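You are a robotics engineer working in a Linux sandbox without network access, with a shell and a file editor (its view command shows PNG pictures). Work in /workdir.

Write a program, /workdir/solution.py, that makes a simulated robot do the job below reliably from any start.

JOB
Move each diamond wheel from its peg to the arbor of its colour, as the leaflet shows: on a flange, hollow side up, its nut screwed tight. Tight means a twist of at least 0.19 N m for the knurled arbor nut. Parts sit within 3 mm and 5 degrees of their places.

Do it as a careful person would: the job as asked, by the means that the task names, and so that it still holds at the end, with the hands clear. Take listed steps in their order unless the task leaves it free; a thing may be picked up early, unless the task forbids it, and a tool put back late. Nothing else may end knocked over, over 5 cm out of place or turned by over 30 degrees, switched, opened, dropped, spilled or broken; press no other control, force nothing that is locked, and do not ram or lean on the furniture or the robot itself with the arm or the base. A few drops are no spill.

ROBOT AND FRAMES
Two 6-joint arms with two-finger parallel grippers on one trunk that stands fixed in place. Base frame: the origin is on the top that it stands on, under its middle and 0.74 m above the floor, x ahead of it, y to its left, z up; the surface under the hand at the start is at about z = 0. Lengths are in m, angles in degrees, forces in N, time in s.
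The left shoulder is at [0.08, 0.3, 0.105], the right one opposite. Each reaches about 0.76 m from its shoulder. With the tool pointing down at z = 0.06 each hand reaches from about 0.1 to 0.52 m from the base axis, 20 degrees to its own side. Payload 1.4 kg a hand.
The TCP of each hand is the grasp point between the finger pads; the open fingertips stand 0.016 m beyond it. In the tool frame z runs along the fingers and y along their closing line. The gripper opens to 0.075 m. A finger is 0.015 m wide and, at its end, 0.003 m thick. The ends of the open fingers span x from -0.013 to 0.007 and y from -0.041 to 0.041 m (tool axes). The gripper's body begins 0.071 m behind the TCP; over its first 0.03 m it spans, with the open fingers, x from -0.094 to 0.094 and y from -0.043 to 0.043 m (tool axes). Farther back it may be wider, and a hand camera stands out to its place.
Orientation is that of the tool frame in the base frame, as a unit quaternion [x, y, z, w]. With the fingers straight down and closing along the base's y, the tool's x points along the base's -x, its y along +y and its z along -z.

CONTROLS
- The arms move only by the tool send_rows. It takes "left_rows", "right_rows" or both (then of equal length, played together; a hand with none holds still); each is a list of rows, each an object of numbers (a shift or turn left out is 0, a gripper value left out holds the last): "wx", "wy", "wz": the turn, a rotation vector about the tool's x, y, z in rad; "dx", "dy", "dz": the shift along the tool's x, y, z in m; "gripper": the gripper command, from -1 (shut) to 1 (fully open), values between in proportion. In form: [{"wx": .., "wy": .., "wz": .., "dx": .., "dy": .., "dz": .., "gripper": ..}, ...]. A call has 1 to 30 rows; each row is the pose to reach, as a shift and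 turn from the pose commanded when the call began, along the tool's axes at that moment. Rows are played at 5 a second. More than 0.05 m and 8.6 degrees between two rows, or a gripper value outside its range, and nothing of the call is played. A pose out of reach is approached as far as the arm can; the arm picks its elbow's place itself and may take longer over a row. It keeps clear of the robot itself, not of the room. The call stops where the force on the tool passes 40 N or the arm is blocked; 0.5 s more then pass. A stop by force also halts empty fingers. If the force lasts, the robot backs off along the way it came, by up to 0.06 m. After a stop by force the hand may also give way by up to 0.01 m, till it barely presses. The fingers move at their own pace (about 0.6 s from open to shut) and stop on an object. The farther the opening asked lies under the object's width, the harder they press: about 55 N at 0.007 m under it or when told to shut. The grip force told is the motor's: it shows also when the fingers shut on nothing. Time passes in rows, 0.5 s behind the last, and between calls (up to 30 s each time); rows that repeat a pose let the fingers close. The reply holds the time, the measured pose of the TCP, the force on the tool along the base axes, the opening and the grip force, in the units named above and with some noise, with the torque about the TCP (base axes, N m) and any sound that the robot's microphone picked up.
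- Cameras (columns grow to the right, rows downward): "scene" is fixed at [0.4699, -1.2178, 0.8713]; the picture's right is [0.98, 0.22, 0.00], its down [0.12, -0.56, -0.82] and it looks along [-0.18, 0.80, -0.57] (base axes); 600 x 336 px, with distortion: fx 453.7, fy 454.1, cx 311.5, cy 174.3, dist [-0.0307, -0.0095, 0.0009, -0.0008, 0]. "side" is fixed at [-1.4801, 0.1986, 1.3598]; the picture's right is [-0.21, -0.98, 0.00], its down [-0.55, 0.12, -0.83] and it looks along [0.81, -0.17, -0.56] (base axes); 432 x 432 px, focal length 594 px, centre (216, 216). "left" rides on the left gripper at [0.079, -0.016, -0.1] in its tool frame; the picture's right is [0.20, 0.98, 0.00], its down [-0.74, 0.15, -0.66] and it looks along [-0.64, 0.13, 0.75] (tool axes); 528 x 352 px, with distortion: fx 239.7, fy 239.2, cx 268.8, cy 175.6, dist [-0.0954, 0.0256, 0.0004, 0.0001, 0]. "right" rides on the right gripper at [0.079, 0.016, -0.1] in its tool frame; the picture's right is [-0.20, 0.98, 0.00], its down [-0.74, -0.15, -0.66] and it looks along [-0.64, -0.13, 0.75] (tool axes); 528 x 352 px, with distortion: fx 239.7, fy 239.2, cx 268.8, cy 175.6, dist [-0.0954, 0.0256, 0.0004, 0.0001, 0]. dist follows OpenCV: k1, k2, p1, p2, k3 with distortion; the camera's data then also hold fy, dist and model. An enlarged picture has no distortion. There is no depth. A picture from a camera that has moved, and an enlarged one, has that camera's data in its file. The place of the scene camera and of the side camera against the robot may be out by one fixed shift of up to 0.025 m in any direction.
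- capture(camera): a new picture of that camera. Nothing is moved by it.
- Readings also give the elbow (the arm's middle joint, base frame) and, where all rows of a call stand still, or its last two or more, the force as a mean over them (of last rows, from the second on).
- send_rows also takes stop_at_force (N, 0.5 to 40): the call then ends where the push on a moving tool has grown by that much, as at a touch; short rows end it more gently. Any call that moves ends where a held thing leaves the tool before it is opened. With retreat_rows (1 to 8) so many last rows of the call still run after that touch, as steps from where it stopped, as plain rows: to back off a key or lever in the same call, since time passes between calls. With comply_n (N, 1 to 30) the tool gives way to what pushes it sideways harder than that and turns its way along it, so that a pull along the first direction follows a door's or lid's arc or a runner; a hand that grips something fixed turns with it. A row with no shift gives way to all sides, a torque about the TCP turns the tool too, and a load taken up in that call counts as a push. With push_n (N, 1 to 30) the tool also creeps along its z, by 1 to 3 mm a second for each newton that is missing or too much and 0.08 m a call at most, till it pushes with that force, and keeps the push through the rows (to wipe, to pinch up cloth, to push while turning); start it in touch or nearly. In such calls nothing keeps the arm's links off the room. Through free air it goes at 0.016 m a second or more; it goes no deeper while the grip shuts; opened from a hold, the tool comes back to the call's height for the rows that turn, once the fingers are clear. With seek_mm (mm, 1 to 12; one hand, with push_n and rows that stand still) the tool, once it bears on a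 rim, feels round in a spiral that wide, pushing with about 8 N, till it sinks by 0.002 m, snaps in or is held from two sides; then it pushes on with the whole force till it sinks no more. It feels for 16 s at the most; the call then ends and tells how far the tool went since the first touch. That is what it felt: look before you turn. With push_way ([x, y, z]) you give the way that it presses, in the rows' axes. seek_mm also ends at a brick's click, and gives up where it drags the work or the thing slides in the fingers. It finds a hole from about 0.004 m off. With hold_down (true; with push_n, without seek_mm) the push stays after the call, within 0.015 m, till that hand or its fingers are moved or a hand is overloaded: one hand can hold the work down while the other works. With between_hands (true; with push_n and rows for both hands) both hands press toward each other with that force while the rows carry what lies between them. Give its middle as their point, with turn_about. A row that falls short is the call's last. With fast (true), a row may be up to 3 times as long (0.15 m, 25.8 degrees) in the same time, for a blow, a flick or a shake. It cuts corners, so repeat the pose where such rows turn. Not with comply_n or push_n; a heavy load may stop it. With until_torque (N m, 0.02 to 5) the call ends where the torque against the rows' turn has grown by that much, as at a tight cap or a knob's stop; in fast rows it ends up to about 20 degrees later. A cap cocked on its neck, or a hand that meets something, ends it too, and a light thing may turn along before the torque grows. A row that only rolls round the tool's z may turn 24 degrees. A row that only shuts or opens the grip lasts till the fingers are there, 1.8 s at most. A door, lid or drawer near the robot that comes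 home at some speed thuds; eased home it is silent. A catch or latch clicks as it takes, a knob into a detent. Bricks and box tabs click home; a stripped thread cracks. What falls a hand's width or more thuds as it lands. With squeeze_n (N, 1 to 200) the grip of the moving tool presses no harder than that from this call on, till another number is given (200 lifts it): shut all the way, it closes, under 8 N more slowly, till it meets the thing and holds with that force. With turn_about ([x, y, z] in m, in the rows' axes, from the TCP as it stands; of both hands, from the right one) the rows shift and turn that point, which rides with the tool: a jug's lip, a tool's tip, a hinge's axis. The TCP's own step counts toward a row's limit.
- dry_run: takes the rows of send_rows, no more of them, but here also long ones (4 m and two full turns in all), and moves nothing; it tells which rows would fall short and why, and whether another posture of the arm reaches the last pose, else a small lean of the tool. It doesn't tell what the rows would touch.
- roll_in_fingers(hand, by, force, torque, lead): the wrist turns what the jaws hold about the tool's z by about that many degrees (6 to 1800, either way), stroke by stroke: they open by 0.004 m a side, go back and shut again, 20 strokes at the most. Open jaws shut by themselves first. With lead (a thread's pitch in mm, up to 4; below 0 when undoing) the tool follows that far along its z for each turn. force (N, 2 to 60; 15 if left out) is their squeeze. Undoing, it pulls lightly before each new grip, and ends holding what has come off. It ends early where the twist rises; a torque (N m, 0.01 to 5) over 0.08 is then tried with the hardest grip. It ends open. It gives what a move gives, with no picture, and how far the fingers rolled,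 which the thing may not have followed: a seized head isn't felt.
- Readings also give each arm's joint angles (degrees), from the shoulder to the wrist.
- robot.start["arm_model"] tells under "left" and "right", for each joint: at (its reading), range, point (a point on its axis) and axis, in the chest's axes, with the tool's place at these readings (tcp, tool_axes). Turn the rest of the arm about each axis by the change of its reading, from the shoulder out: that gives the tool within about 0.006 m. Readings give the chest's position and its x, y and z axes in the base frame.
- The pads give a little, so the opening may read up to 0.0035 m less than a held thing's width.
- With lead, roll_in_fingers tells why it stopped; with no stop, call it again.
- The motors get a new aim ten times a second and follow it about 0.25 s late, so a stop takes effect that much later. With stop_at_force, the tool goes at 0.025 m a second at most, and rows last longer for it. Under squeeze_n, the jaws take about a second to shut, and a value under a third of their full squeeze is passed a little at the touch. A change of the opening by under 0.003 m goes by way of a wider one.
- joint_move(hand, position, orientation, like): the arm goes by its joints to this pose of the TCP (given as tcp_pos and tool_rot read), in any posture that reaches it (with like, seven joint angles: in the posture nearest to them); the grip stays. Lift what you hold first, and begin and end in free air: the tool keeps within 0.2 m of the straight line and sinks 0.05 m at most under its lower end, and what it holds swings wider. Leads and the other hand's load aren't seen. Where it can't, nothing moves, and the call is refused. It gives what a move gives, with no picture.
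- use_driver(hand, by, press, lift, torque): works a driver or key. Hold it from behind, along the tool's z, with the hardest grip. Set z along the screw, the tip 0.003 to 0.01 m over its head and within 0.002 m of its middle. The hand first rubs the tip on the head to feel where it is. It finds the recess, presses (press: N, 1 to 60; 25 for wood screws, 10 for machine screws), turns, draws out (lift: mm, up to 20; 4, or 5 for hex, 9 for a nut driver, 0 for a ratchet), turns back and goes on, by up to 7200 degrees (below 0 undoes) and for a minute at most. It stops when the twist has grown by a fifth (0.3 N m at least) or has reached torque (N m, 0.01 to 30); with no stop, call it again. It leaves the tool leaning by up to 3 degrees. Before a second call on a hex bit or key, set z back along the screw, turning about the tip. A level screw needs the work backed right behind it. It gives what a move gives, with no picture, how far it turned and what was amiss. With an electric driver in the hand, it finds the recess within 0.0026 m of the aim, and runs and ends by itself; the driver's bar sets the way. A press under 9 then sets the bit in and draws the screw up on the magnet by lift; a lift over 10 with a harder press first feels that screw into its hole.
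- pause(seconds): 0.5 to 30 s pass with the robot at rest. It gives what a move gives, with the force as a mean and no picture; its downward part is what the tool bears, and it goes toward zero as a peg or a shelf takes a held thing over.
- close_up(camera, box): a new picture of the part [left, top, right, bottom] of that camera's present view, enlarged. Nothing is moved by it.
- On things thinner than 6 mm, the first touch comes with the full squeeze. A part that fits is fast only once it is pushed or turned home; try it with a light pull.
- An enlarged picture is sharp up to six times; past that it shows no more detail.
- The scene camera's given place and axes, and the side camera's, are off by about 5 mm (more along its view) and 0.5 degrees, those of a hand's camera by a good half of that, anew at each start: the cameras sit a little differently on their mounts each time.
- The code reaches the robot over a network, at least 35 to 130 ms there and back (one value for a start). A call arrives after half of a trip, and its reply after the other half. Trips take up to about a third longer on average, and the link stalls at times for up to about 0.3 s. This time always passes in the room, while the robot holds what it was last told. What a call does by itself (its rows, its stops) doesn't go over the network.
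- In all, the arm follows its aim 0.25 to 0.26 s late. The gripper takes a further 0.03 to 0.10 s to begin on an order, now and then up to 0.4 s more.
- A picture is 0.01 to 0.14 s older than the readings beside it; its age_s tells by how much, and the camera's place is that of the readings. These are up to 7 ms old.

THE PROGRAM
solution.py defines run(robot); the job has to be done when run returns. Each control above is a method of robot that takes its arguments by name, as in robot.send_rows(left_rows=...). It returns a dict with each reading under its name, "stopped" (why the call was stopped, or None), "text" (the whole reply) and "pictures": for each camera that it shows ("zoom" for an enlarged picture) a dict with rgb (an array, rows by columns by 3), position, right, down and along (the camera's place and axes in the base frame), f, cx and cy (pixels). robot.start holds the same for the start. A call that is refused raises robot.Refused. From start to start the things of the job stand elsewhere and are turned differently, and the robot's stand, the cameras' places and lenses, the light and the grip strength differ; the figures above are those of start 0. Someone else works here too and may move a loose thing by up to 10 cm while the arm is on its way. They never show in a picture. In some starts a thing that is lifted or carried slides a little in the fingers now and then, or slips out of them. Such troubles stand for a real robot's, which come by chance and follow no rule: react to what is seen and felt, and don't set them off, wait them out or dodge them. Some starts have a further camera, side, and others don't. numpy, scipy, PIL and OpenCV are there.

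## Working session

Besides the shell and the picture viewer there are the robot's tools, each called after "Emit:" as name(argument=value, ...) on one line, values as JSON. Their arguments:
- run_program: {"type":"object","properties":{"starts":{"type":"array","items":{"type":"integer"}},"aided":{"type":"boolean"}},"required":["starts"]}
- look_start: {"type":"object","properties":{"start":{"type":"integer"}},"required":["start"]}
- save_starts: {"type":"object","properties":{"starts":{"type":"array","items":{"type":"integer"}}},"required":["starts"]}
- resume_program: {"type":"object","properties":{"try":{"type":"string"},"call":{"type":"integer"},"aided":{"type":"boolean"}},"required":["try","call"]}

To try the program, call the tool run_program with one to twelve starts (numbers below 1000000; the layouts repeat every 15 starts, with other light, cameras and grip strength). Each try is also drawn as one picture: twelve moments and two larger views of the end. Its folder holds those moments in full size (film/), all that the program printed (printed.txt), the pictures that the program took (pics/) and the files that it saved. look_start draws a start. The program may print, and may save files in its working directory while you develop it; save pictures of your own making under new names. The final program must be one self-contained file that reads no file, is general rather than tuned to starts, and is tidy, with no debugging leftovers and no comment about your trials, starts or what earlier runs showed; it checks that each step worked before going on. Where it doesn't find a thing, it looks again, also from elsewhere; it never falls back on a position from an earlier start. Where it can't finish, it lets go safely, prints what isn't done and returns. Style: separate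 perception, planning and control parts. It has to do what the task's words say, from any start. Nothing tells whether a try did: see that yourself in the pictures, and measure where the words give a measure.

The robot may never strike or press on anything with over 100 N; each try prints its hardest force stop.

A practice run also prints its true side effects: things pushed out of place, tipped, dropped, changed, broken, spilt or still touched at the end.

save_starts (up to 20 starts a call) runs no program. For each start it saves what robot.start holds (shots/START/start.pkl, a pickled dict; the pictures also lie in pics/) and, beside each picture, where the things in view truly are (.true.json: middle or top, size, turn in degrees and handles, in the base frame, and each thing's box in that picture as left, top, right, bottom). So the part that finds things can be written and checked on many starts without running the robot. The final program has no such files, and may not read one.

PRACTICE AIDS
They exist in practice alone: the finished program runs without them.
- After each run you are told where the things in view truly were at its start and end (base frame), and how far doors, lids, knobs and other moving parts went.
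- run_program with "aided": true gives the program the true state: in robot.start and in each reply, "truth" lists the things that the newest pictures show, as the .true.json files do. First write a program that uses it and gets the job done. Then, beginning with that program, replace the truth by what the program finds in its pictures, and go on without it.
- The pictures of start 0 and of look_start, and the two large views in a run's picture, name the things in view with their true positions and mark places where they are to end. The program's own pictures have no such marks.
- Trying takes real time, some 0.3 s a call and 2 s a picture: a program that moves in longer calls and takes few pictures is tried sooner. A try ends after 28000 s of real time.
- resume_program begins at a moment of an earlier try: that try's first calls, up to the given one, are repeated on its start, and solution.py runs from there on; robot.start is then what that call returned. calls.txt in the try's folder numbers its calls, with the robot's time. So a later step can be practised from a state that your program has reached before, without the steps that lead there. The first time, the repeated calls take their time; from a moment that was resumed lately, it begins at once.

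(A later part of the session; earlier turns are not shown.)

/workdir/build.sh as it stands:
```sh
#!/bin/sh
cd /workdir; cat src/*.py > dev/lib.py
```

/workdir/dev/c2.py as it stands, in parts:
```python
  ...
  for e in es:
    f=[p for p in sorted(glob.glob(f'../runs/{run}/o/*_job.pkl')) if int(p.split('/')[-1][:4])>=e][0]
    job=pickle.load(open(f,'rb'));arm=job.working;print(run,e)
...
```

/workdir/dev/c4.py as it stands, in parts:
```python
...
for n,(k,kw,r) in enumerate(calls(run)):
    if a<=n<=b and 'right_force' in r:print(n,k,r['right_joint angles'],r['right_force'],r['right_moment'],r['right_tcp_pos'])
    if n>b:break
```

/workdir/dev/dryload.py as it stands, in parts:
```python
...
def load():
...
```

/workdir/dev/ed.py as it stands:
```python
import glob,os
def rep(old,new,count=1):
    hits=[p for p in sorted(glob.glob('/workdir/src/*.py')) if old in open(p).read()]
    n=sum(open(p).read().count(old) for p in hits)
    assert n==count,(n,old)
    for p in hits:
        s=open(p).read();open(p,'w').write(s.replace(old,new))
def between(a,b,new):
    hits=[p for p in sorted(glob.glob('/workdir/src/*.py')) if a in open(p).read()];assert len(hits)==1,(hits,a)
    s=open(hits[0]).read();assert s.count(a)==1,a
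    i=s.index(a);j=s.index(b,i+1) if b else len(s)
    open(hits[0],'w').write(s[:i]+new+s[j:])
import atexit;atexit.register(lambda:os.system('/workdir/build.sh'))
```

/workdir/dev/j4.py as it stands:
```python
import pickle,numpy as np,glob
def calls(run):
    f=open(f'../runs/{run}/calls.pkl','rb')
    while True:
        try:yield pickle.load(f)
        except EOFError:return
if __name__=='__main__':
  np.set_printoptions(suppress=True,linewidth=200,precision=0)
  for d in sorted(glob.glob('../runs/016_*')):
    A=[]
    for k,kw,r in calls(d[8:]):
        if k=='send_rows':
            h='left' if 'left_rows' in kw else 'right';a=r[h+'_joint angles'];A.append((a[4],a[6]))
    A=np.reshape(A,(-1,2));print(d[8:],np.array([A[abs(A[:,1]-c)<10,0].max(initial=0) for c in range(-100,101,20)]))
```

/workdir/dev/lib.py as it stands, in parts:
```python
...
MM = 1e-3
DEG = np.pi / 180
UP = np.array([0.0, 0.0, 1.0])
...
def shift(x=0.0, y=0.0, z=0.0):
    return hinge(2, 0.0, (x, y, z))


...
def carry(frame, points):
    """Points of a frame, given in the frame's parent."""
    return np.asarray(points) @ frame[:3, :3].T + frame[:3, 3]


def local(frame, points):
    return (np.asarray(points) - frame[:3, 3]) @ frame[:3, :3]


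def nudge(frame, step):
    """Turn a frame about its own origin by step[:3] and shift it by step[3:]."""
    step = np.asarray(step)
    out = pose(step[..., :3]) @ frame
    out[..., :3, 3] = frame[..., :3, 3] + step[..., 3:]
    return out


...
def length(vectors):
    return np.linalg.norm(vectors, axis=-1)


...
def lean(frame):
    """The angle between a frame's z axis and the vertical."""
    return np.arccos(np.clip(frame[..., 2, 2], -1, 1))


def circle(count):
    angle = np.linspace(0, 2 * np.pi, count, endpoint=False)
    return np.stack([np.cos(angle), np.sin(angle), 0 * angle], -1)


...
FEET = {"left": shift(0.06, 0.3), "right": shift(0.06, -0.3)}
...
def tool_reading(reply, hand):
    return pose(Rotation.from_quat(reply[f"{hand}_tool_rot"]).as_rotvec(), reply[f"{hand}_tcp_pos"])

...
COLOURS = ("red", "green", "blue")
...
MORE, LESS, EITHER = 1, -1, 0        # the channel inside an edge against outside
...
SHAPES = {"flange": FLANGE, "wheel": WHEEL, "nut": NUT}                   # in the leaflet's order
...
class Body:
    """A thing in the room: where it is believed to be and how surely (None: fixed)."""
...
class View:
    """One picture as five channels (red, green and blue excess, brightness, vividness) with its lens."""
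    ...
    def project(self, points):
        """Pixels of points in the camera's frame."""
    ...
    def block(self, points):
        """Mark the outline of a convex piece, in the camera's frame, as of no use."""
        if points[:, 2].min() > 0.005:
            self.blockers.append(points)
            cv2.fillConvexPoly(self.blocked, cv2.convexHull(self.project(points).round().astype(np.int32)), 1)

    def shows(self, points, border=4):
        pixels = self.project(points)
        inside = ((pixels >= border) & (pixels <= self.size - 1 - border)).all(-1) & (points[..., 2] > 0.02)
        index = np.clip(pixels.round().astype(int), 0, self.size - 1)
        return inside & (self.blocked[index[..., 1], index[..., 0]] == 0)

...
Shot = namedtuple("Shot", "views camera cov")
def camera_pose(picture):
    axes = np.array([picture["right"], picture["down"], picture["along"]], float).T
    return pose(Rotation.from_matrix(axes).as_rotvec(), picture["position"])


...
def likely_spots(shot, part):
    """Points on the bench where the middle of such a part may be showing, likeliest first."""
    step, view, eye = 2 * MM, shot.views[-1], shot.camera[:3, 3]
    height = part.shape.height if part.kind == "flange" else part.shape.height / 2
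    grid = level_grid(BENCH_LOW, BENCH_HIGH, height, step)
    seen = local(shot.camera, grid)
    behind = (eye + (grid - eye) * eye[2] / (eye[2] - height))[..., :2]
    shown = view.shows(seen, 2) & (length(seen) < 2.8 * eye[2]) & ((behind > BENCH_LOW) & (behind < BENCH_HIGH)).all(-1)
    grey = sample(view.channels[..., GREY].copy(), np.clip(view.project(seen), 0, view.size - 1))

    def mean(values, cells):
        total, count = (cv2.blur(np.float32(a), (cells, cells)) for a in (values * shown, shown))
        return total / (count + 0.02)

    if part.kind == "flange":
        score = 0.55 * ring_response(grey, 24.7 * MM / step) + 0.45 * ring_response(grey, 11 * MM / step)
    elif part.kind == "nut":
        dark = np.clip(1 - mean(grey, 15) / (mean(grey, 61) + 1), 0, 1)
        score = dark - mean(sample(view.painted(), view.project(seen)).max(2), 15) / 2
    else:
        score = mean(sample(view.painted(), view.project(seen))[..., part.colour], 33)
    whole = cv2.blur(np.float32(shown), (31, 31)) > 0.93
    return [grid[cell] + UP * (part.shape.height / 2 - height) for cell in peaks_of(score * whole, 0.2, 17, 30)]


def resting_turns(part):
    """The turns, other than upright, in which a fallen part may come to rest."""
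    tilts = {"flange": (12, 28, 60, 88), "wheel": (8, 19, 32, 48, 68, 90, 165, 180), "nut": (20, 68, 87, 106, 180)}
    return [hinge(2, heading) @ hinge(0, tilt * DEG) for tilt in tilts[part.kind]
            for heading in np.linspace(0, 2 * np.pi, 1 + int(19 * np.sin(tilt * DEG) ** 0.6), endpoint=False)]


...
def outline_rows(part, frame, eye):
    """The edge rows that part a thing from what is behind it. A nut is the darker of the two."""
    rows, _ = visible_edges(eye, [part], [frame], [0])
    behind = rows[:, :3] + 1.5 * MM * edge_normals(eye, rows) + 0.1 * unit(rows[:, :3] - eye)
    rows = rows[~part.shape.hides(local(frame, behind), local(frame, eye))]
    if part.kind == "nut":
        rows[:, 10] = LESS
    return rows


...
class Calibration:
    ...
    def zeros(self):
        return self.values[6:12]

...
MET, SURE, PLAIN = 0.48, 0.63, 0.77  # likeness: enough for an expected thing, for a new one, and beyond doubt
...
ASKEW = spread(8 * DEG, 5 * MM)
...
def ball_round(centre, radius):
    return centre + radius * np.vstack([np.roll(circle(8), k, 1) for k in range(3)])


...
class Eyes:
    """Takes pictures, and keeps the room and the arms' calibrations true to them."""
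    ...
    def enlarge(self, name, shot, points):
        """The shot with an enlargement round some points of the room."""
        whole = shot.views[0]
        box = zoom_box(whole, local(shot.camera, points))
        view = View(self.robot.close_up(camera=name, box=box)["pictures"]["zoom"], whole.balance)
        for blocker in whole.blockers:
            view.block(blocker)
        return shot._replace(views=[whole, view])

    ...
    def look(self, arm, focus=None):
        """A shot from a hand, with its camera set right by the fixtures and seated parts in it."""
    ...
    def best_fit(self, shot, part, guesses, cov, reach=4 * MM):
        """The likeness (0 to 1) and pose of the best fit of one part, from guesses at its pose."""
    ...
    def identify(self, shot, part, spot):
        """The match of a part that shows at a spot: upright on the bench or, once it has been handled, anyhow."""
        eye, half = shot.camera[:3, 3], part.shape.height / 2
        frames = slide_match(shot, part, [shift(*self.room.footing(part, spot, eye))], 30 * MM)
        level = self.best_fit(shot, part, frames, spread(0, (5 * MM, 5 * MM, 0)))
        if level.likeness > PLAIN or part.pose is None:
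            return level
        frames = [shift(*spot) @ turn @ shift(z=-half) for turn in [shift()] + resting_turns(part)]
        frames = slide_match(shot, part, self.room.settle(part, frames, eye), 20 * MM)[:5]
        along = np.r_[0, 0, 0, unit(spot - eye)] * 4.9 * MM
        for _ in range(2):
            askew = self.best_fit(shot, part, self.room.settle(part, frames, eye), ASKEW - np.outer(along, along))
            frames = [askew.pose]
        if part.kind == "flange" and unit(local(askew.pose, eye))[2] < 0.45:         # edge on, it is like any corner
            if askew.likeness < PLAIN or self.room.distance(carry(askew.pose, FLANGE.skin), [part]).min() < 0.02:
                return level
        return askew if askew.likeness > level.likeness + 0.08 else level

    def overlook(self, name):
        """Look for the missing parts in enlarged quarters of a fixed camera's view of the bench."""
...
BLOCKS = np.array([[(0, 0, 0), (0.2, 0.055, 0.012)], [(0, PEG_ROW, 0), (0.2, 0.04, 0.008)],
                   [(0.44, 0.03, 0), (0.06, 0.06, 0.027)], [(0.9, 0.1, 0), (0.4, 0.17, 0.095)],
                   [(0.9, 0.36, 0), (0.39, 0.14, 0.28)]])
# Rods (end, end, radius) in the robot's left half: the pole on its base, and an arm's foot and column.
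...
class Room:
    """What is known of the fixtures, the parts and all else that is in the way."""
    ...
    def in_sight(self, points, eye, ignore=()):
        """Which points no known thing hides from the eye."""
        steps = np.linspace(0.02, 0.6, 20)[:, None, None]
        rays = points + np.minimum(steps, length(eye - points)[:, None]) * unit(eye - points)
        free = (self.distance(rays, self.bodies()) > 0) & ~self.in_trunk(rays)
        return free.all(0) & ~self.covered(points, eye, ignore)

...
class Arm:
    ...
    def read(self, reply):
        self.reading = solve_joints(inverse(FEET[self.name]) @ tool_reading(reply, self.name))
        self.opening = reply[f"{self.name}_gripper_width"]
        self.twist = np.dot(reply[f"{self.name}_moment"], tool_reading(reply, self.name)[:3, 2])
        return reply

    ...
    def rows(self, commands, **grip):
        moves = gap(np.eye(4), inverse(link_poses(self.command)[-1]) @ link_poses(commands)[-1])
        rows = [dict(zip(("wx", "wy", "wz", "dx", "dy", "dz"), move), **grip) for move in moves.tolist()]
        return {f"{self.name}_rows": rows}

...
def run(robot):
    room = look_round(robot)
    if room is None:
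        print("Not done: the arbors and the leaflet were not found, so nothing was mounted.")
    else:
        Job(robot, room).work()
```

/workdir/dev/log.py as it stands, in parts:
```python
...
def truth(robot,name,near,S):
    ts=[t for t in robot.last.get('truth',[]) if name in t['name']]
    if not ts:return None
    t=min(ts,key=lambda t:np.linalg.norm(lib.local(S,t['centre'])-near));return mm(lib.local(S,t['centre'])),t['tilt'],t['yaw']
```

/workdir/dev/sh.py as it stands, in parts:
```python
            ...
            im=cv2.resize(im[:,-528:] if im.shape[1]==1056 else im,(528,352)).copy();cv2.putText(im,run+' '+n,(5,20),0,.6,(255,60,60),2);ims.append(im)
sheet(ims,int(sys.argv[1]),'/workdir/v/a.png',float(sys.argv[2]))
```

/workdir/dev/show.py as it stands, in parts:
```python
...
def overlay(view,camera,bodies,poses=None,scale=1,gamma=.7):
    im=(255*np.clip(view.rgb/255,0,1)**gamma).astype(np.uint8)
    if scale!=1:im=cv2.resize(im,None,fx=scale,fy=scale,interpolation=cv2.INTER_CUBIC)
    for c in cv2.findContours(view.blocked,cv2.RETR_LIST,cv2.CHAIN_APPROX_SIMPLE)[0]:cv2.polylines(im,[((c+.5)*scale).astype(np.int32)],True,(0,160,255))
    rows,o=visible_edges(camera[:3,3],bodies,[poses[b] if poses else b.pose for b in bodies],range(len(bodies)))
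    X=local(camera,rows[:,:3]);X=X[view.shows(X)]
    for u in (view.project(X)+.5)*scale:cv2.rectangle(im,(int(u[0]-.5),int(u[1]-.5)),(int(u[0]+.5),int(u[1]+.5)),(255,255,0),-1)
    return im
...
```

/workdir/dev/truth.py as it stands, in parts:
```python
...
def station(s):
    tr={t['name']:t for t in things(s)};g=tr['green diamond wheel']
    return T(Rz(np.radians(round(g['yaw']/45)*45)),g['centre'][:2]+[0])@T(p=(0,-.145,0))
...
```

```bash
cd /workdir/dev; ls | tr '\n' ' '; echo; for f in mkid*.py idtest*.py; do [ -f $f ] && { echo "--- $f"; cat $f; }; done; sed -n 1,75p ../src/20_shapes.py; sed -n 1,70p ../src/30_pictures.py
```

```text
R.pkl V.pkl V1.pkl Z.pkl __pycache__ base.py bias.py body.pkl c1.py c2.py c3.py c4.py c5.py cal0.py cal1.py carve.py carve2.py dr.py dryload.py e.py e1.py e2.py e3.py e4.py e5.py e6.py e7.py ed.py exp1.py fit0.py fit1.py fitbody.py fitbody2.py fl.py id_014_start1.pkl id_014_start11.pkl id_014_start12.pkl id_014_start2.pkl id_014_start3.pkl id_014_start4.pkl id_014_start7.pkl id_014_start9.pkl idents.py idshow.py idtest.py idtest2.py j4.py j5.pkl j5.py ldtest.py lib.py lib014.py loads.pkl log.py m1.py maps.py mkload.py mstest.py oracle.py ortho.py q1.py q2.py r1.py replay.py replay2.py ringfit.py sh.py show.py slips.py stress.py stub.py t.py t2.py t3.py t4.py t5.py t6.py t7.py t8.py truth.py wrap.py zz.py 
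--- idtest.py
from lib import *
import pickle,glob,sys,time
from show import overlay,sheet
def load(d):
    room=Room(d['stand']);room.leaflet.pose=d['leaflets'][0];room.parts=[Body(k,SHAPES[k],p,c) for k,p,c in d['parts']]
    v=View(d['pic'],d['balance'])
    for b in d['blockers']:v.block(b)
    return room,Shot([v],d['camera'],d['cov']),Body(d['kind'],SHAPES[d['kind']],None,d['colour'])
if __name__=='__main__':
  rows=[]
  for f in sorted(glob.glob('id_*.pkl')):
    for d in pickle.load(open(f,'rb')):
        room,shot,part=load(d);s,P=d['old']
        if P is None:continue
        mid=carry(P,UP*part.shape.height/2);err=min([length(t[0]-mid) for t in d['truth']]+[.099])
        rows.append((d['kind'],err<.013,s,outline_share(shot,part,P),err,lean(P)/DEG,d['run'][9:],d['n'],d['name']))
  for k in SHAPES:
    for ok in(True,False):
        R=sorted([r for r in rows if r[:2]==(k,ok)],key=lambda r:r[3]*(1 if ok else -1));print(k,ok,len(R))
        print('  ','; '.join(f'{r[2]:.2f}/{r[3]:.2f} e{r[4]*1e3:.0f} l{r[5]:.0f} {r[6]}#{r[7]}{r[8][:2]}' for r in R[:12]))
--- idtest2.py
from idtest import *
from multiprocessing import Pool
def one(f):
    rows=[]
    for d in pickle.load(open(f,'rb')):
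        room,shot,part=load(d);part.pose=shift();s,P=Eyes(None,room,[]).identify(shot,part,d['spot'])
        mid=carry(P,UP*part.shape.height/2);err,tl=min([(length(t[0]-mid),t[1]) for t in d['truth']]+[(.099,0)])
        o=outline_share(shot,part,P,room.bodies());v=shot.views[0]
        g=sample(v.channels,v.project(local(shot.camera,carry(P,part.shape.skin*(.75,.75,.9)+UP*.002))))[:,3]
        rows.append((d['kind'],err<.013,s,s*s/max(o,1e-3),o,np.percentile(g,80)/np.median(v.channels[...,3]),err,lean(P)/DEG-tl,d['run'][9:],d['n'],d['name']))
    return rows
rows=sum(Pool(2).map(one,sorted(glob.glob('id_*.pkl'))[::-1],1),[])
for k in SHAPES:
    for ok in(True,False):
        R=sorted([r for r in rows if r[:2]==(k,ok)],key=lambda r:r[2]*(1 if ok else -1));print(k,ok,len(R),np.percentile([r[5] for r in R],[0,50,100]),np.percentile([r[6] for r in R],[50,90,100]),np.percentile([abs(r[7]) for r in R],[50,90,100]))
        print('  ','; '.join(f'{r[2]:.2f}={r[3]:.2f}/{r[4]:.2f} d{r[5]:.2f} e{r[6]*1e3:.0f} l{r[7]:.0f} {r[8]}#{r[9]}{r[10][:2]}' for r in R[:9]))

# ----------------------------------------------------------------- perception: shapes

COLOURS = ("red", "green", "blue")
GREY, VIVID, OWN = 3, 4, -1          # picture channel of an edge: brightness, that and any colour, the thing's colour
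NEAR, FAR, BOTH = 1, -1, 0           # the half of a circle, as the camera sees it
MORE, LESS, EITHER = 1, -1, 0        # the channel inside an edge against outside


def edge_rows(points, tangents, outwards, channel, sense):
    """Edge samples, one a row: point, tangent, outward direction, channel, sense."""
    columns = np.broadcast_arrays(points, tangents, outwards)
    return np.c_[np.hstack(columns), np.tile([channel, sense], (len(points), 1))]


def line_rows(a, b, outward, channel, sense, count):
    a, b = np.asarray(a, float), np.asarray(b, float)
    along = np.linspace(0.1, 0.9, count)[:, None]
    return edge_rows(a + along * (b - a), unit(b - a), outward, channel, sense)


def turned_rows(frame, rows):
    """Edge rows of a frame, given in the frame's parent."""
    vectors = (rows[:, :9].reshape(-1, 3) @ frame[:3, :3].T).reshape(-1, 9)
    return np.c_[vectors[:, :3] + frame[:3, 3], vectors[:, 3:], rows[:, 9:]]


class Shape:
    """A solid turned about z, with the edges that it shows. Given in millimetres.

    tubes: (inner radius, outer radius, bottom, top) make up the solid;
    rings: (radius, height, half, channel, sense) are circular edges seen from above them;
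    under: the same for those seen from below;
    walls: (radius, bottom, top, channel, sense) show as two outlines each;
    lines: ready edge rows of straight edges.
    """

    def __init__(self, tubes=(), rings=(), under=(), walls=(), lines=()):
        self.tubes = np.reshape(tubes, (-1, 4)) * MM
        self.rings, self.under, self.walls, self.lines = rings, under, walls, list(lines)
        self.radius = self.tubes[:, 1].max(initial=0)
        self.height = self.tubes[:, 3].max(initial=0)
        self.skin = np.reshape([circle(12) * radius * share + UP * z for _, radius, bottom, top in self.tubes
                                for share, z in ((1, bottom), (1, top), (0.55, bottom))], (-1, 3))

    def edges(self, eye):
        rows = [np.zeros((0, 11)), *self.lines]
        rings = [r for r in self.rings if eye[2] > r[1] * MM] + [r for r in self.under if eye[2] < r[1] * MM]
        for radius, z, half, channel, sense in rings:
            out = circle(int(24 + 1.2 * radius))
            out = out[half * (out @ eye - radius * MM) >= 0]
            rows.append(edge_rows((out * radius + UP * z) * MM, np.cross(UP, out), out, channel, sense))
        for radius, bottom, top, channel, sense in self.walls:
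            if length(eye[:2]) > 1.5 * radius * MM:
                for side in (1, -1):
                    angle = np.arctan2(eye[1], eye[0]) + side * np.arccos(radius * MM / length(eye[:2]))
                    out = np.array([np.cos(angle), np.sin(angle), 0])
                    ends = [(out * radius + UP * z) * MM for z in (bottom, top)]
                    rows.append(line_rows(*ends, out, channel, sense, int(2 + (top - bottom) / 4)))
        return np.vstack(rows)

    def hides(self, points, eye, grow=-0.6 * MM):
        """Which points lie behind the solid, grown by that much."""
        hidden = np.zeros(len(points), bool)
        ray = eye - points
        rise = np.where(abs(ray[:, 2]) < 1e-9, 1e-9, ray[:, 2])
        closest = -(points[:, :2] * ray[:, :2]).sum(1) / ((ray[:, :2] ** 2).sum(1) + 1e-12)
        for inner, outer, bottom, top in self.tubes:
            ends = [np.clip((z - points[:, 2]) / rise, 0, 1) for z in (bottom - grow, top + grow)]
            first, last = np.minimum(*ends), np.maximum(*ends)
            radii = [length(points[:, :2] + ray[:, :2] * t[:, None])
                     for t in (first, last, np.clip(closest, first, last))]
            through_wall = (np.maximum(radii[0], radii[1]) > inner - grow) | (inner == 0)
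            hidden |= (last > first) & (radii[2] < outer + grow) & through_wall
        return hidden

# --------------------------------------------------------------- perception: pictures

class View:
    """One picture as five channels (red, green and blue excess, brightness, vividness) with its lens."""

    def __init__(self, picture, balance=None):
        rgb = cv2.GaussianBlur(np.asarray(picture["rgb"], np.float32), (0, 0), 0.7)
        if balance is None:
            some = rgb[::4, ::4].reshape(-1, 3) + 1
            balance = np.median(some / some.mean(1, keepdims=True), 0)
        rgb = rgb / balance
        grey = rgb.mean(2, keepdims=True)
        self.balance, self.rgb = balance, rgb
        vivid = grey[..., 0] + 2 * np.maximum(np.ptp(rgb, 2) - 8, 0)
        self.channels = np.dstack([1.5 * (rgb - grey), grey, vivid]).astype(np.float32)
        self.size = np.array(rgb.shape[1::-1])
        self.focal = np.array([picture["f"], picture.get("fy", picture["f"])])
        self.centre = np.array([picture["cx"], picture["cy"]]) - 0.5
        self.distortion = picture.get("dist")
        self.blocked, self.blockers = np.zeros(rgb.shape[:2], np.uint8), []

    def project(self, points):
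        """Pixels of points in the camera's frame."""
        flat = np.clip(points[..., :2] / np.maximum(points[..., 2:], 1e-6), -3, 3)
        if self.distortion is not None:
            k1, k2, p1, p2, k3 = self.distortion
            x, y = flat[..., 0], flat[..., 1]
            r2 = np.minimum(x * x + y * y, 2.2)
            gain = 1 + r2 * (k1 + r2 * (k2 + r2 * k3))
            flat = np.stack([x * gain + 2 * p1 * x * y + p2 * (r2 + 2 * x * x),
                             y * gain + 2 * p2 * x * y + p1 * (r2 + 2 * y * y)], -1)
        return flat * self.focal + self.centre

    def block(self, points):
        """Mark the outline of a convex piece, in the camera's frame, as of no use."""
        if points[:, 2].min() > 0.005:
            self.blockers.append(points)
            cv2.fillConvexPoly(self.blocked, cv2.convexHull(self.project(points).round().astype(np.int32)), 1)

    def shows(self, points, border=4):
        pixels = self.project(points)
        inside = ((pixels >= border) & (pixels <= self.size - 1 - border)).all(-1) & (points[..., 2] > 0.02)
        index = np.clip(pixels.round().astype(int), 0, self.size - 1)
        return inside & (self.blocked[index[..., 1], index[..., 0]] == 0)

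    def painted(self):
        """For each pixel and colour, how surely it is paint of that colour (0 to 1)."""
        others = np.maximum(np.roll(self.rgb, 1, 2), np.roll(self.rgb, 2, 2))
        purity = (self.rgb - others) / (self.rgb + 20)
        return np.clip((purity - (0.14, 0.05, 0.09)) / 0.08, 0, 1).astype(np.float32)


def sample(image, pixels):
    """Bilinear values of an image at an array of pixels; zero outside."""
    flat = pixels.reshape(-1, 2).astype(np.float32)
    grid = np.resize(flat, (len(flat) // 1024 + 1, 1024, 2))
    values = cv2.remap(image, grid, None, cv2.INTER_LINEAR)
    return values.reshape((-1,) + image.shape[2:])[:len(flat)].reshape(pixels.shape[:-1] + image.shape[2:])


Marks = namedtuple("Marks", "owner point normal offset strength pixel")
Fit = namedtuple("Fit", "camera camera_cov poses support count evidence")
Evidence = namedtuple("Evidence", "camera information pull")


def visible_edges(eye, bodies, poses, wanted):
    """Edge rows of the wanted bodies that nothing known hides, and each row's body."""
    rows, owners = [np.zeros((0, 11))], []
    for i in wanted:
```

```bash
cd /workdir/dev; nproc; ls ../runs | grep -E "start[12][0-9]{3}" | tr '\n' ' '; cat truth.py | head -20; cat > mknut.py <<'P'
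"""Collect zoomed hand-camera shots of fallen parts, with the truth."""
import sys,pickle,glob,re,copy
from lib import *
from j4 import calls
import truth as TR
from multiprocessing import Pool
class Fake:
    def capture(s,camera):return s.cap
    def close_up(s,camera,box):return s.zoom
def one(run):
    out=[];S=TR.station(int(run.split('start')[1]));pk={int(p.split('/')[-1][:4]):p for p in glob.glob(f'../runs/{run}/o/*_job.pkl')}
    if not pk:return out
    fk=Fake();last=None;cur=None;used=None
    for n,(k,kw,r) in enumerate(calls(run)):
        if not isinstance(r,dict):continue
        if 'right_tcp_pos' in r:last=r
        if k=='capture':fk.cap=r;capn=n
        if k!='close_up' or kw['camera'] not in FEET or used==capn:continue
        z=r['pictures']['zoom'];name=kw['camera']
        for t in r.get('truth',[]):
            kind=next((q for q in SHAPES if q in t['name'] and 'leaflet' not in t['name']),None)
            if not kind or t.get('tilt',0)<10 or t['centre'][2]>.075:continue
            c=local(camera_pose(z),np.array(t['centre']));px=c[:2]/c[2]*z['f']+(z['cx'],z['cy']);sz=np.array(z['rgb'].shape[1::-1])
            if (abs(px/sz-.5)>.42).any() or length(np.array(t['centre'])-last[name+'_tcp_pos'])<.028:continue
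            m=max([q for q in pk if q<n],default=None)
            if m is None:continue
            try:
                job=pickle.load(open(pk[m],'rb'));room=job.room;arm=next(a for a in job.arms if a.name==name)
                for a in job.arms:a.read(last);a.load=None;a.sense=np.zeros(6)
                mid=local(S,t['centre']);fk.zoom=r;job.eyes.robot=fk
                room.parts=[p for p in room.parts if not p.held and not(p.kind==kind and (not p.seat or length(p.middle-mid)<.03))]
                shot=job.eyes.look(arm,ball_round(mid,.04))
            except Exception as e:print(run,n,repr(e));return out
            v=shot.views[-1];used=capn
            out.append(dict(run=run,n=n,kind=kind,colour=next((i for i,c in enumerate(COLOURS) if c in t['name']),None),mid=mid,tilt=t['tilt'],yaw=t['yaw'],pic=z,balance=v.balance,blockers=v.blockers,camera=shot.camera,cov=shot.cov,stand=room.stand,leaflet=room.leaflet.pose,parts=[(p.kind,p.pose,p.colour) for p in room.parts],acol=[a.colour for a in room.arbors]))
    return out
if __name__=='__main__':
    runs=sys.argv[2:]
    D=sum(Pool(2).map(one,runs,1),[]);pickle.dump(D,open(sys.argv[1],'wb'))
    print(Counter((d['kind'],d['run'][4:]) for d in D))
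P
time python mknut.py fallen_a.pkl $(ls ../runs | grep -E "^01[5-9]_start[12][0-9]{3}") 025_start85 025_start80 025_start83 025_start90 2>&1 | tail -30 | cut -c1-1500
```

```text
2
018_start1005 018_start1006 018_start1007 018_start1008 018_start1009 018_start1010 018_start2001 018_start2002 018_start2003 018_start2004 018_start2005 018_start2006 019_start1020 019_start1021 019_start1022 019_start1023 019_start1024 019_start1025 019_start1026 019_start1027 019_start1028 019_start1029 019_start1031 019_start1032 022_start1022 023_start1022 024_start1022 from base import *
import json,glob
def things(s):
    d={}
    for f in [f for k in range(s%15,200,15) for f in glob.glob(f'/workdir/shots/{k}/pics/*.true.json')]:
        for t in json.load(open(f))['things']:
            if not any(t['name']==u['name'] and np.linalg.norm(np.subtract(t['centre'],u['centre']))<.005 for u in d.values()):d[(t['name'],tuple(t['centre']))]=t
    return list(d.values())
def station(s):
    tr={t['name']:t for t in things(s)};g=tr['green diamond wheel']
    return T(Rz(np.radians(round(g['yaw']/45)*45)),g['centre'][:2]+[0])@T(p=(0,-.145,0))
def start(s):return pickle.load(open(f'/workdir/shots/{s}/start.pkl','rb'))
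def calls(run):
    f=open(sorted(glob.glob(f'/workdir/runs/{run}*/calls.pkl'),key=len)[0],'rb');out=[]
    while True:
        try:out.append(pickle.load(f))
        except (EOFError,pickle.UnpicklingError):return out
def commands(C,h):
    import lib
    cmd=None;out=[]
Counter({('flange', 'start2002'): 33, ('wheel', 'start1024'): 23, ('wheel', 'start1026'): 20, ('nut', 'start1027'): 18, ('nut', 'start1007'): 17, ('wheel', 'start1029'): 16, ('wheel', 'start2002'): 15, ('flange', 'start2005'): 14, ('wheel', 'start1031'): 12, ('nut', 'start85'): 12, ('wheel', 'start1028'): 11, ('wheel', 'start1032'): 11, ('nut', 'start1032'): 11, ('flange', 'start80'): 11, ('flange', 'start1020'): 10, ('wheel', 'start1023'): 10, ('flange', 'start1024'): 10, ('nut', 'start2002'): 9, ('nut', 'start2005'): 9, ('wheel', 'start1020'): 9, ('wheel', 'start2004'): 8, ('nut', 'start1023'): 8, ('flange', 'start1028'): 8, ('nut', 'start2003'): 7, ('wheel', 'start2005'): 7, ('flange', 'start2006'): 7, ('wheel', 'start1025'): 7, ('flange', 'start1029'): 7, ('flange', 'start1027'): 6, ('wheel', 'start2001'): 5, ('nut', 'start2001'): 5, ('nut', 'start2004'): 5, ('nut', 'start1024'): 5, ('wheel', 'start1027'): 5, ('nut', 'start1029'): 5, ('wheel', 'start2003'): 4, ('nut', 'start1020'): 4, ('flange', 'start1023'): 4, ('nut', 'start1025'): 3, ('nut', 'start1031'): 2, ('flange', 'start1005'): 1, ('flange', 'start1006'): 1, ('flange', 'start1010'): 1, ('nut', 'start1028'): 1})
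real	1m6.076s
user	1m55.590s
sys	0m3.408s
```

```bash
cd /workdir/dev; cat > ft.py <<'P'
"""Single-view identification of fallen parts against the truth."""
from lib import *
import pickle,sys,time,glob
from multiprocessing import Pool
def load(d):
    room=Room(d['stand']);room.leaflet.pose=d['leaflet'];room.parts=[Body(k,SHAPES[k],p,c) for k,p,c in d['parts']]
    for a,c in zip(room.arbors,d['acol']):a.colour=c
    v=View(d['pic'],d['balance'])
    for b in d['blockers']:v.block(b)
    return room,Shot([v],d['camera'],d['cov']),Body(d['kind'],SHAPES[d['kind']],shift(),d['colour'])
D=[d for f in sorted(glob.glob('fallen_*.pkl')) for d in pickle.load(open(f,'rb'))]
def spot_of(d,i):
    eye=d['camera'][:3,3];h=SHAPES[d['kind']].height/2
    return eye+(d['mid']-eye)*(eye[2]-h)/(eye[2]-d['mid'][2])+np.random.default_rng(i).normal(0,.004,3)*(1,1,0)
def one(i):
    d=D[i];room,shot,part=load(d);t=time.process_time()
    if not shot.views[0].shows(local(shot.camera,d['mid']+circle(6)*.01)).all() or not room.in_sight(d['mid'][None]+UP*.01,shot.camera[:3,3])[0]:return None
    s,P=Eyes(None,room,[]).identify(shot,part,spot_of(d,i))
    return i,s,length(carry(P,UP*part.shape.height/2)-d['mid']),min(abs(lean(P)/DEG-t) for t in ([d['tilt'],180-d['tilt']] if d['kind']=='flange' else [d['tilt']])),P,time.process_time()-t
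def report(R):
    for k in SHAPES:
        Q=[r for r in R if D[r[0]]['kind']==k]
        if not Q:continue
        bad=[r for r in Q if r[2]>.009 or r[3]>10]
        print(k,len(Q),'bad',len(bad),'bad&sure',sum(r[1]>SURE for r in bad),'good likeness pct',np.percentile([r[1] for r in Q if r[2]<=.009 and r[3]<=10],[5,25,50]).round(2),'err',np.median([r[2:4] for r in Q],0).round(4),'t',np.mean([r[5] for r in Q]).round(1))
        print('  ','; '.join(f"{r[0]}:{D[r[0]]['run'][9:]} t{D[r[0]]['tilt']} {r[1]:.2f} e{r[2]*1e3:.0f} l{r[3]:.0f}" for r in bad))
if __name__=='__main__':
    R=[r for r in Pool(2).map(one,[i for i,d in enumerate(D) if d['kind'] in sys.argv[1:]],4) if r]
    pickle.dump(R,open('ft_last.pkl','wb'));report(R)
P
export OMP_NUM_THREADS=1 OPENBLAS_NUM_THREADS=1; time python ft.py nut flange wheel
```

```text
flange 58 bad 11 bad&sure 1 good likeness pct [0.76 0.82 0.86] err [0.0016 0.258 ] t 0.9
   35:2002 t90 0.35 e20 l90; 39:2002 t90 0.80 e25 l3; 43:2002 t90 0.30 e59 l90; 45:2002 t90 0.39 e22 l90; 50:2002 t90 0.49 e25 l90; 58:2002 t90 0.53 e32 l90; 60:2002 t90 0.52 e17 l90; 62:2002 t90 0.41 e20 l90; 64:2002 t90 0.39 e32 l90; 66:2002 t90 0.49 e35 l90; 145:2006 t90 0.32 e18 l90
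wheel 144 bad 29 bad&sure 6 good likeness pct [0.58 0.71 0.74] err [0.0014 0.7776] t 2.3
   20:2001 t89 0.69 e28 l0; 21:2001 t86 0.62 e34 l6; 59:2002 t89 0.70 e29 l2; 68:2002 t175 0.39 e11 l144; 69:2002 t178 0.44 e10 l147; 74:2002 t93 0.59 e20 l0; 75:2002 t92 0.61 e33 l11; 87:2003 t89 0.63 e29 l2; 98:2004 t84 0.63 e31 l5; 105:2004 t25 0.38 e1 l49; 116:2005 t89 0.61 e38 l2; 157:1020 t55 0.52 e5 l29; 160:1020 t13 0.50 e5 l158; 210:1024 t89 0.69 e29 l1; 231:1025 t54 0.42 e12 l6; 235:1025 t91 0.59 e25 l13; 249:1026 t93 0.52 e35 l24; 253:1026 t93 0.43 e31 l0; 254:1026 t92 0.59 e38 l18; 297:1028 t14 0.50 e49 l50; 299:1028 t14 0.43 e31 l52; 316:1029 t136 0.67 e2 l37; 317:1029 t136 0.59 e6 l93; 319:1029 t136 0.61 e3 l65; 320:1029 t139 0.51 e2 l78; 339:1031 t30 0.50 e44 l34; 346:1031 t90 0.61 e31 l1; 357:1032 t160 0.84 e10 l1; 360:1032 t92 0.42 e32 l47
nut 114 bad 31 bad&sure 8 good likeness pct [0.71 0.8  0.84] err [0.0023 2.0366] t 1.3
   4:1007 t180 0.66 e6 l156; 10:1007 t180 0.61 e7 l156; 18:1007 t180 0.52 e2 l111; 78:2002 t88 0.41 e28 l88; 81:2002 t90 0.76 e23 l14; 92:2003 t90 0.71 e25 l15; 95:2003 t90 0.62 e20 l5; 131:2005 t180 0.60 e14 l2; 133:2005 t180 0.72 e5 l162; 226:1024 t90 0.63 e24 l63; 228:1024 t90 0.63 e13 l28; 229:1024 t90 0.74 e15 l19; 240:1025 t90 0.47 e11 l90; 274:1027 t99 0.57 e9 l16; 277:1027 t88 0.63 e17 l63; 278:1027 t90 0.46 e25 l90; 281:1027 t90 0.62 e31 l28; 337:1029 t180 0.58 e2 l180; 364:1032 t72 0.56 e11 l0; 374:85 t159 0.59 e47 l100; 375:85 t159 0.61 e30 l50; 376:85 t159 0.61 e18 l53; 377:85 t159 0.76 e22 l3; 378:85 t159 0.66 e20 l49; 379:85 t159 0.53 e8 l159; 380:85 t159 0.54 e7 l159; 381:85 t159 0.60 e23 l74; 382:85 t159 0.48 e50 l159; 383:85 t159 0.61 e15 l13; 384:85 t159 0.55 e19 l11; 385:85 t159 0.56 e17 l144
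real	4m35.975s
user	8m44.198s
sys	0m10.637s
```

```bash
cd /workdir/dev; cat > fs.py <<'P'
from ft import *
from show import overlay
R={r[0]:r for r in pickle.load(open('ft_last.pkl','rb'))}
ims=[]
for i in map(int,sys.argv[1:]):
    d=D[i];room,shot,part=load(d);part.pose=R[i][4];v=shot.views[0]
    im=overlay(v,shot.camera,[part]);c=local(shot.camera,d['mid']);p=v.project(c);h=(part.shape.radius+.028)/c[2]*v.focal[0]
    M=np.array([[100/h,0,100-p[0]*100/h],[0,100/h,100-p[1]*100/h]]);im=cv2.warpAffine(im,M,(200,200),flags=cv2.INTER_AREA)
    cv2.putText(im,f'{i} {R[i][1]:.2f}',(2,12),0,.45,(255,0,0),1);ims.append(im)
ims+=[ims[0]*0]*(-len(ims)%6)
cv2.imwrite('/workdir/v/a.png',np.vstack([np.hstack(ims[k:k+6]) for k in range(0,len(ims),6)])[...,::-1])
P
python fs.py 4 10 18 78 81 92 95 131 133 226 228 229 240 274 277 278 281 337 364 374 375 377 378 379 381 382 383 384 385
```

```text
(no output)
```

View /workdir/v/a.png

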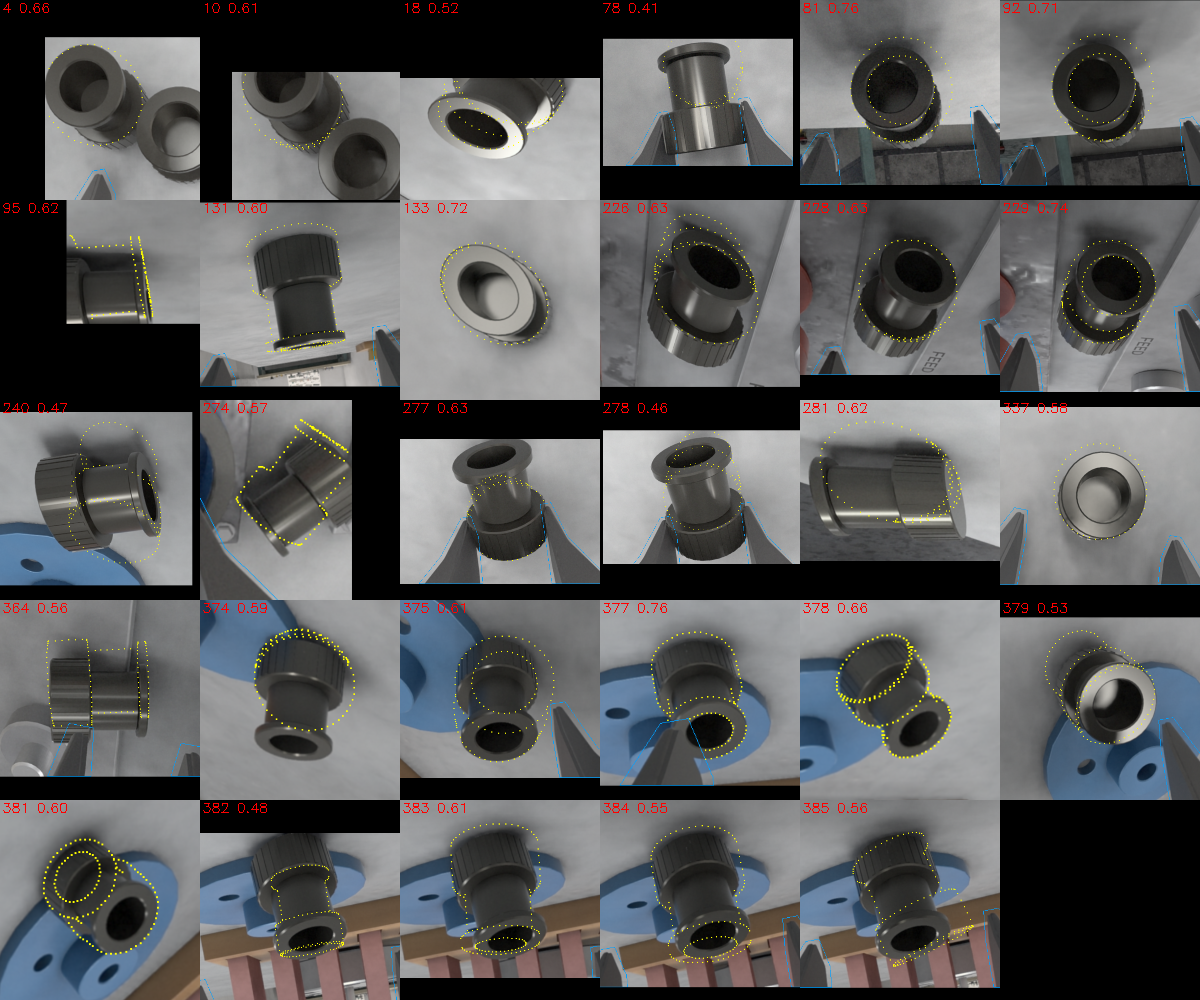

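```bash
cd /workdir/dev; python fs.py 20 21 59 68 74 105 116 157 160 231 249 253 297 316 317 320 339 357 360 35 39 45 50 145
```

```text
(no output)
```

View /workdir/v/a.png

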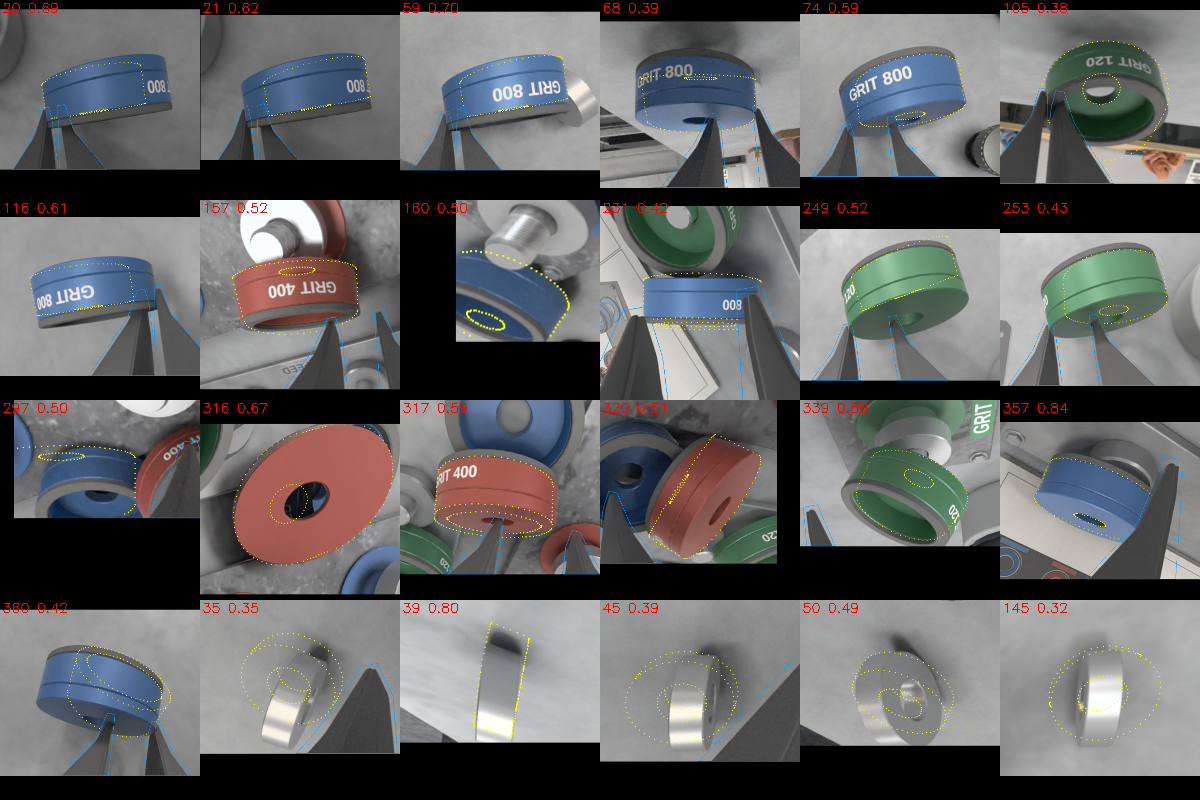

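```bash
cd /workdir/dev; export OMP_NUM_THREADS=1 OPENBLAS_NUM_THREADS=1
sed -i "s/length(np.array(t\['centre'\])-last\[name+'_tcp_pos'\])<.028:continue/length(np.array(t['centre'])-last[name+'_tcp_pos'])<(.07 if last[name+'_grasp_force']>5 else .028):continue/; s/(abs(px\/sz-.5)>.42).any()/(abs(px-sz\/2)+.8*SHAPES[kind].radius*z['f']\/c[2]>sz\/2).any()/" mknut.py
python mknut.py fallen_a.pkl $(ls ../runs | grep -E "^01[5-9]_start[12][0-9]{3}") 025_start85 025_start80 025_start83 025_start90 >/dev/null 2>&1
python - <<'P'
from ed import *
rep('''    tilts = {"flange": (12, 28, 60, 88), "wheel": (8, 19, 32, 48, 68, 90, 165, 180), "nut": (20, 68, 87, 106, 180)}
''','''    tilts = {"flange": (12, 28, 60, 88), "wheel": (8, 19, 32, 48, 68, 90, 112, 132, 150, 165, 180),
             "nut": (20, 68, 87, 106, 160, 180)}
''')
rep('''    if part.kind == "nut":
        rows[:, 10] = LESS
''','''    if part.kind == "nut" and local(frame, eye)[2] > 0:
        rows[:, 10] = LESS
''')
rep('A nut is the darker of the two.','A nut is dark, but for its underside.')
rep('''[(0.44, 0.03, 0), (0.06, 0.06, 0.027)], [(0.9, 0.1, 0), (0.4, 0.17, 0.095)],
                   [(0.9, 0.36, 0), (0.39, 0.14, 0.28)]])''','''[(0.44, 0.03, 0), (0.056, 0.056, 0.01)], [(0.44, 0.03, 0), (0.02, 0.02, 0.027)],
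                   [(0.9, 0.1, 0), (0.4, 0.17, 0.095)], [(0.9, 0.36, 0), (0.39, 0.14, 0.28)]])''')
rep('''            frames = [askew.pose]
        if part.kind == "flange"''','''            frames = [askew.pose]
        if askew.likeness > MET:                                     # its size may tell of another distance
            frames = nudge(askew.pose, np.outer((0, 2, -2, 4, -4), along))
            sized = self.best_fit(shot, part, frames, ASKEW + 2 * np.outer(along, along))
            if sized.likeness > askew.likeness + 0.05 and carry(sized.pose, part.shape.skin)[:, 2].min() > -8 * MM:
                askew = sized
        if part.kind == "flange"''')
P
grep -n "BLOCKS" ../src/*.py | cut -c1-140; cd ..; ./build.sh; cd dev; python ft.py nut flange wheel
```

```text
../src/50_room.py:5:BLOCKS = np.array([[(0, 0, 0), (0.2, 0.055, 0.012)], [(0, PEG_ROW, 0), (0.2, 0.04, 0.008)],
../src/50_room.py:83:        for middle, half in BLOCKS:
../src/50_room.py:122:        feet = [eye + ray * (eye[2] - half - z) - UP * half for z in (*BLOCKS[:2, 1, 2], 0)]
../src/50_room.py:123:        return next((foot for foot, (at, size) in zip(feet, BLOCKS[:2]) if (abs(foot - at) < size)[:2].all()), feet[-1
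flange 57 bad 11 bad&sure 1 good likeness pct [0.77 0.82 0.86] err [0.0015 0.2043] t 1.0
   24:2002 t90 0.41 e22 l90; 25:2002 t90 0.40 e19 l90; 31:2002 t90 0.90 e11 l1; 35:2002 t90 0.31 e49 l90; 36:2002 t90 0.37 e21 l90; 41:2002 t90 0.50 e25 l90; 50:2002 t90 0.48 e18 l90; 53:2002 t90 0.43 e27 l90; 55:2002 t90 0.42 e35 l90; 57:2002 t90 0.48 e36 l90; 126:2006 t90 0.32 e18 l90
wheel 118 bad 10 bad&sure 4 good likeness pct [0.64 0.72 0.77] err [0.0012 0.6466] t 3.3
   135:1020 t55 0.83 e11 l2; 136:1020 t55 0.52 e1 l15; 139:1020 t13 0.50 e5 l158; 157:1023 t90 0.56 e1 l40; 201:1025 t54 0.69 e4 l76; 212:1026 t159 0.81 e13 l2; 263:1028 t14 0.48 e22 l115; 264:1028 t14 0.40 e22 l32; 292:1031 t30 0.41 e57 l30; 308:1032 t160 0.84 e10 l1
nut 104 bad 18 bad&sure 16 good likeness pct [0.72 0.81 0.84] err [0.0022 1.8318] t 1.5
   3:1007 t180 0.66 e2 l24; 65:2002 t90 0.78 e11 l1; 66:2002 t90 0.75 e23 l15; 67:2002 t180 0.90 e5 l15; 68:2002 t180 0.91 e6 l14; 76:2003 t90 0.69 e26 l15; 114:2005 t180 0.78 e5 l20; 149:1020 t90 0.63 e11 l16; 196:1024 t90 0.62 e6 l19; 198:1024 t90 0.64 e13 l29; 199:1024 t90 0.73 e15 l19; 200:1024 t90 0.72 e13 l15; 208:1025 t90 0.63 e6 l22; 240:1027 t99 0.64 e10 l11; 245:1027 t90 0.75 e4 l12; 249:1027 t90 0.66 e26 l13; 321:1032 t90 0.74 e9 l9; 324:85 t159 0.80 e9 l0
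```

```bash
cd /workdir/dev; python fs.py 3 65 66 67 114 149 196 198 199 208 240 245 249 321 324 135 212 201
```

```text
(no output)
```

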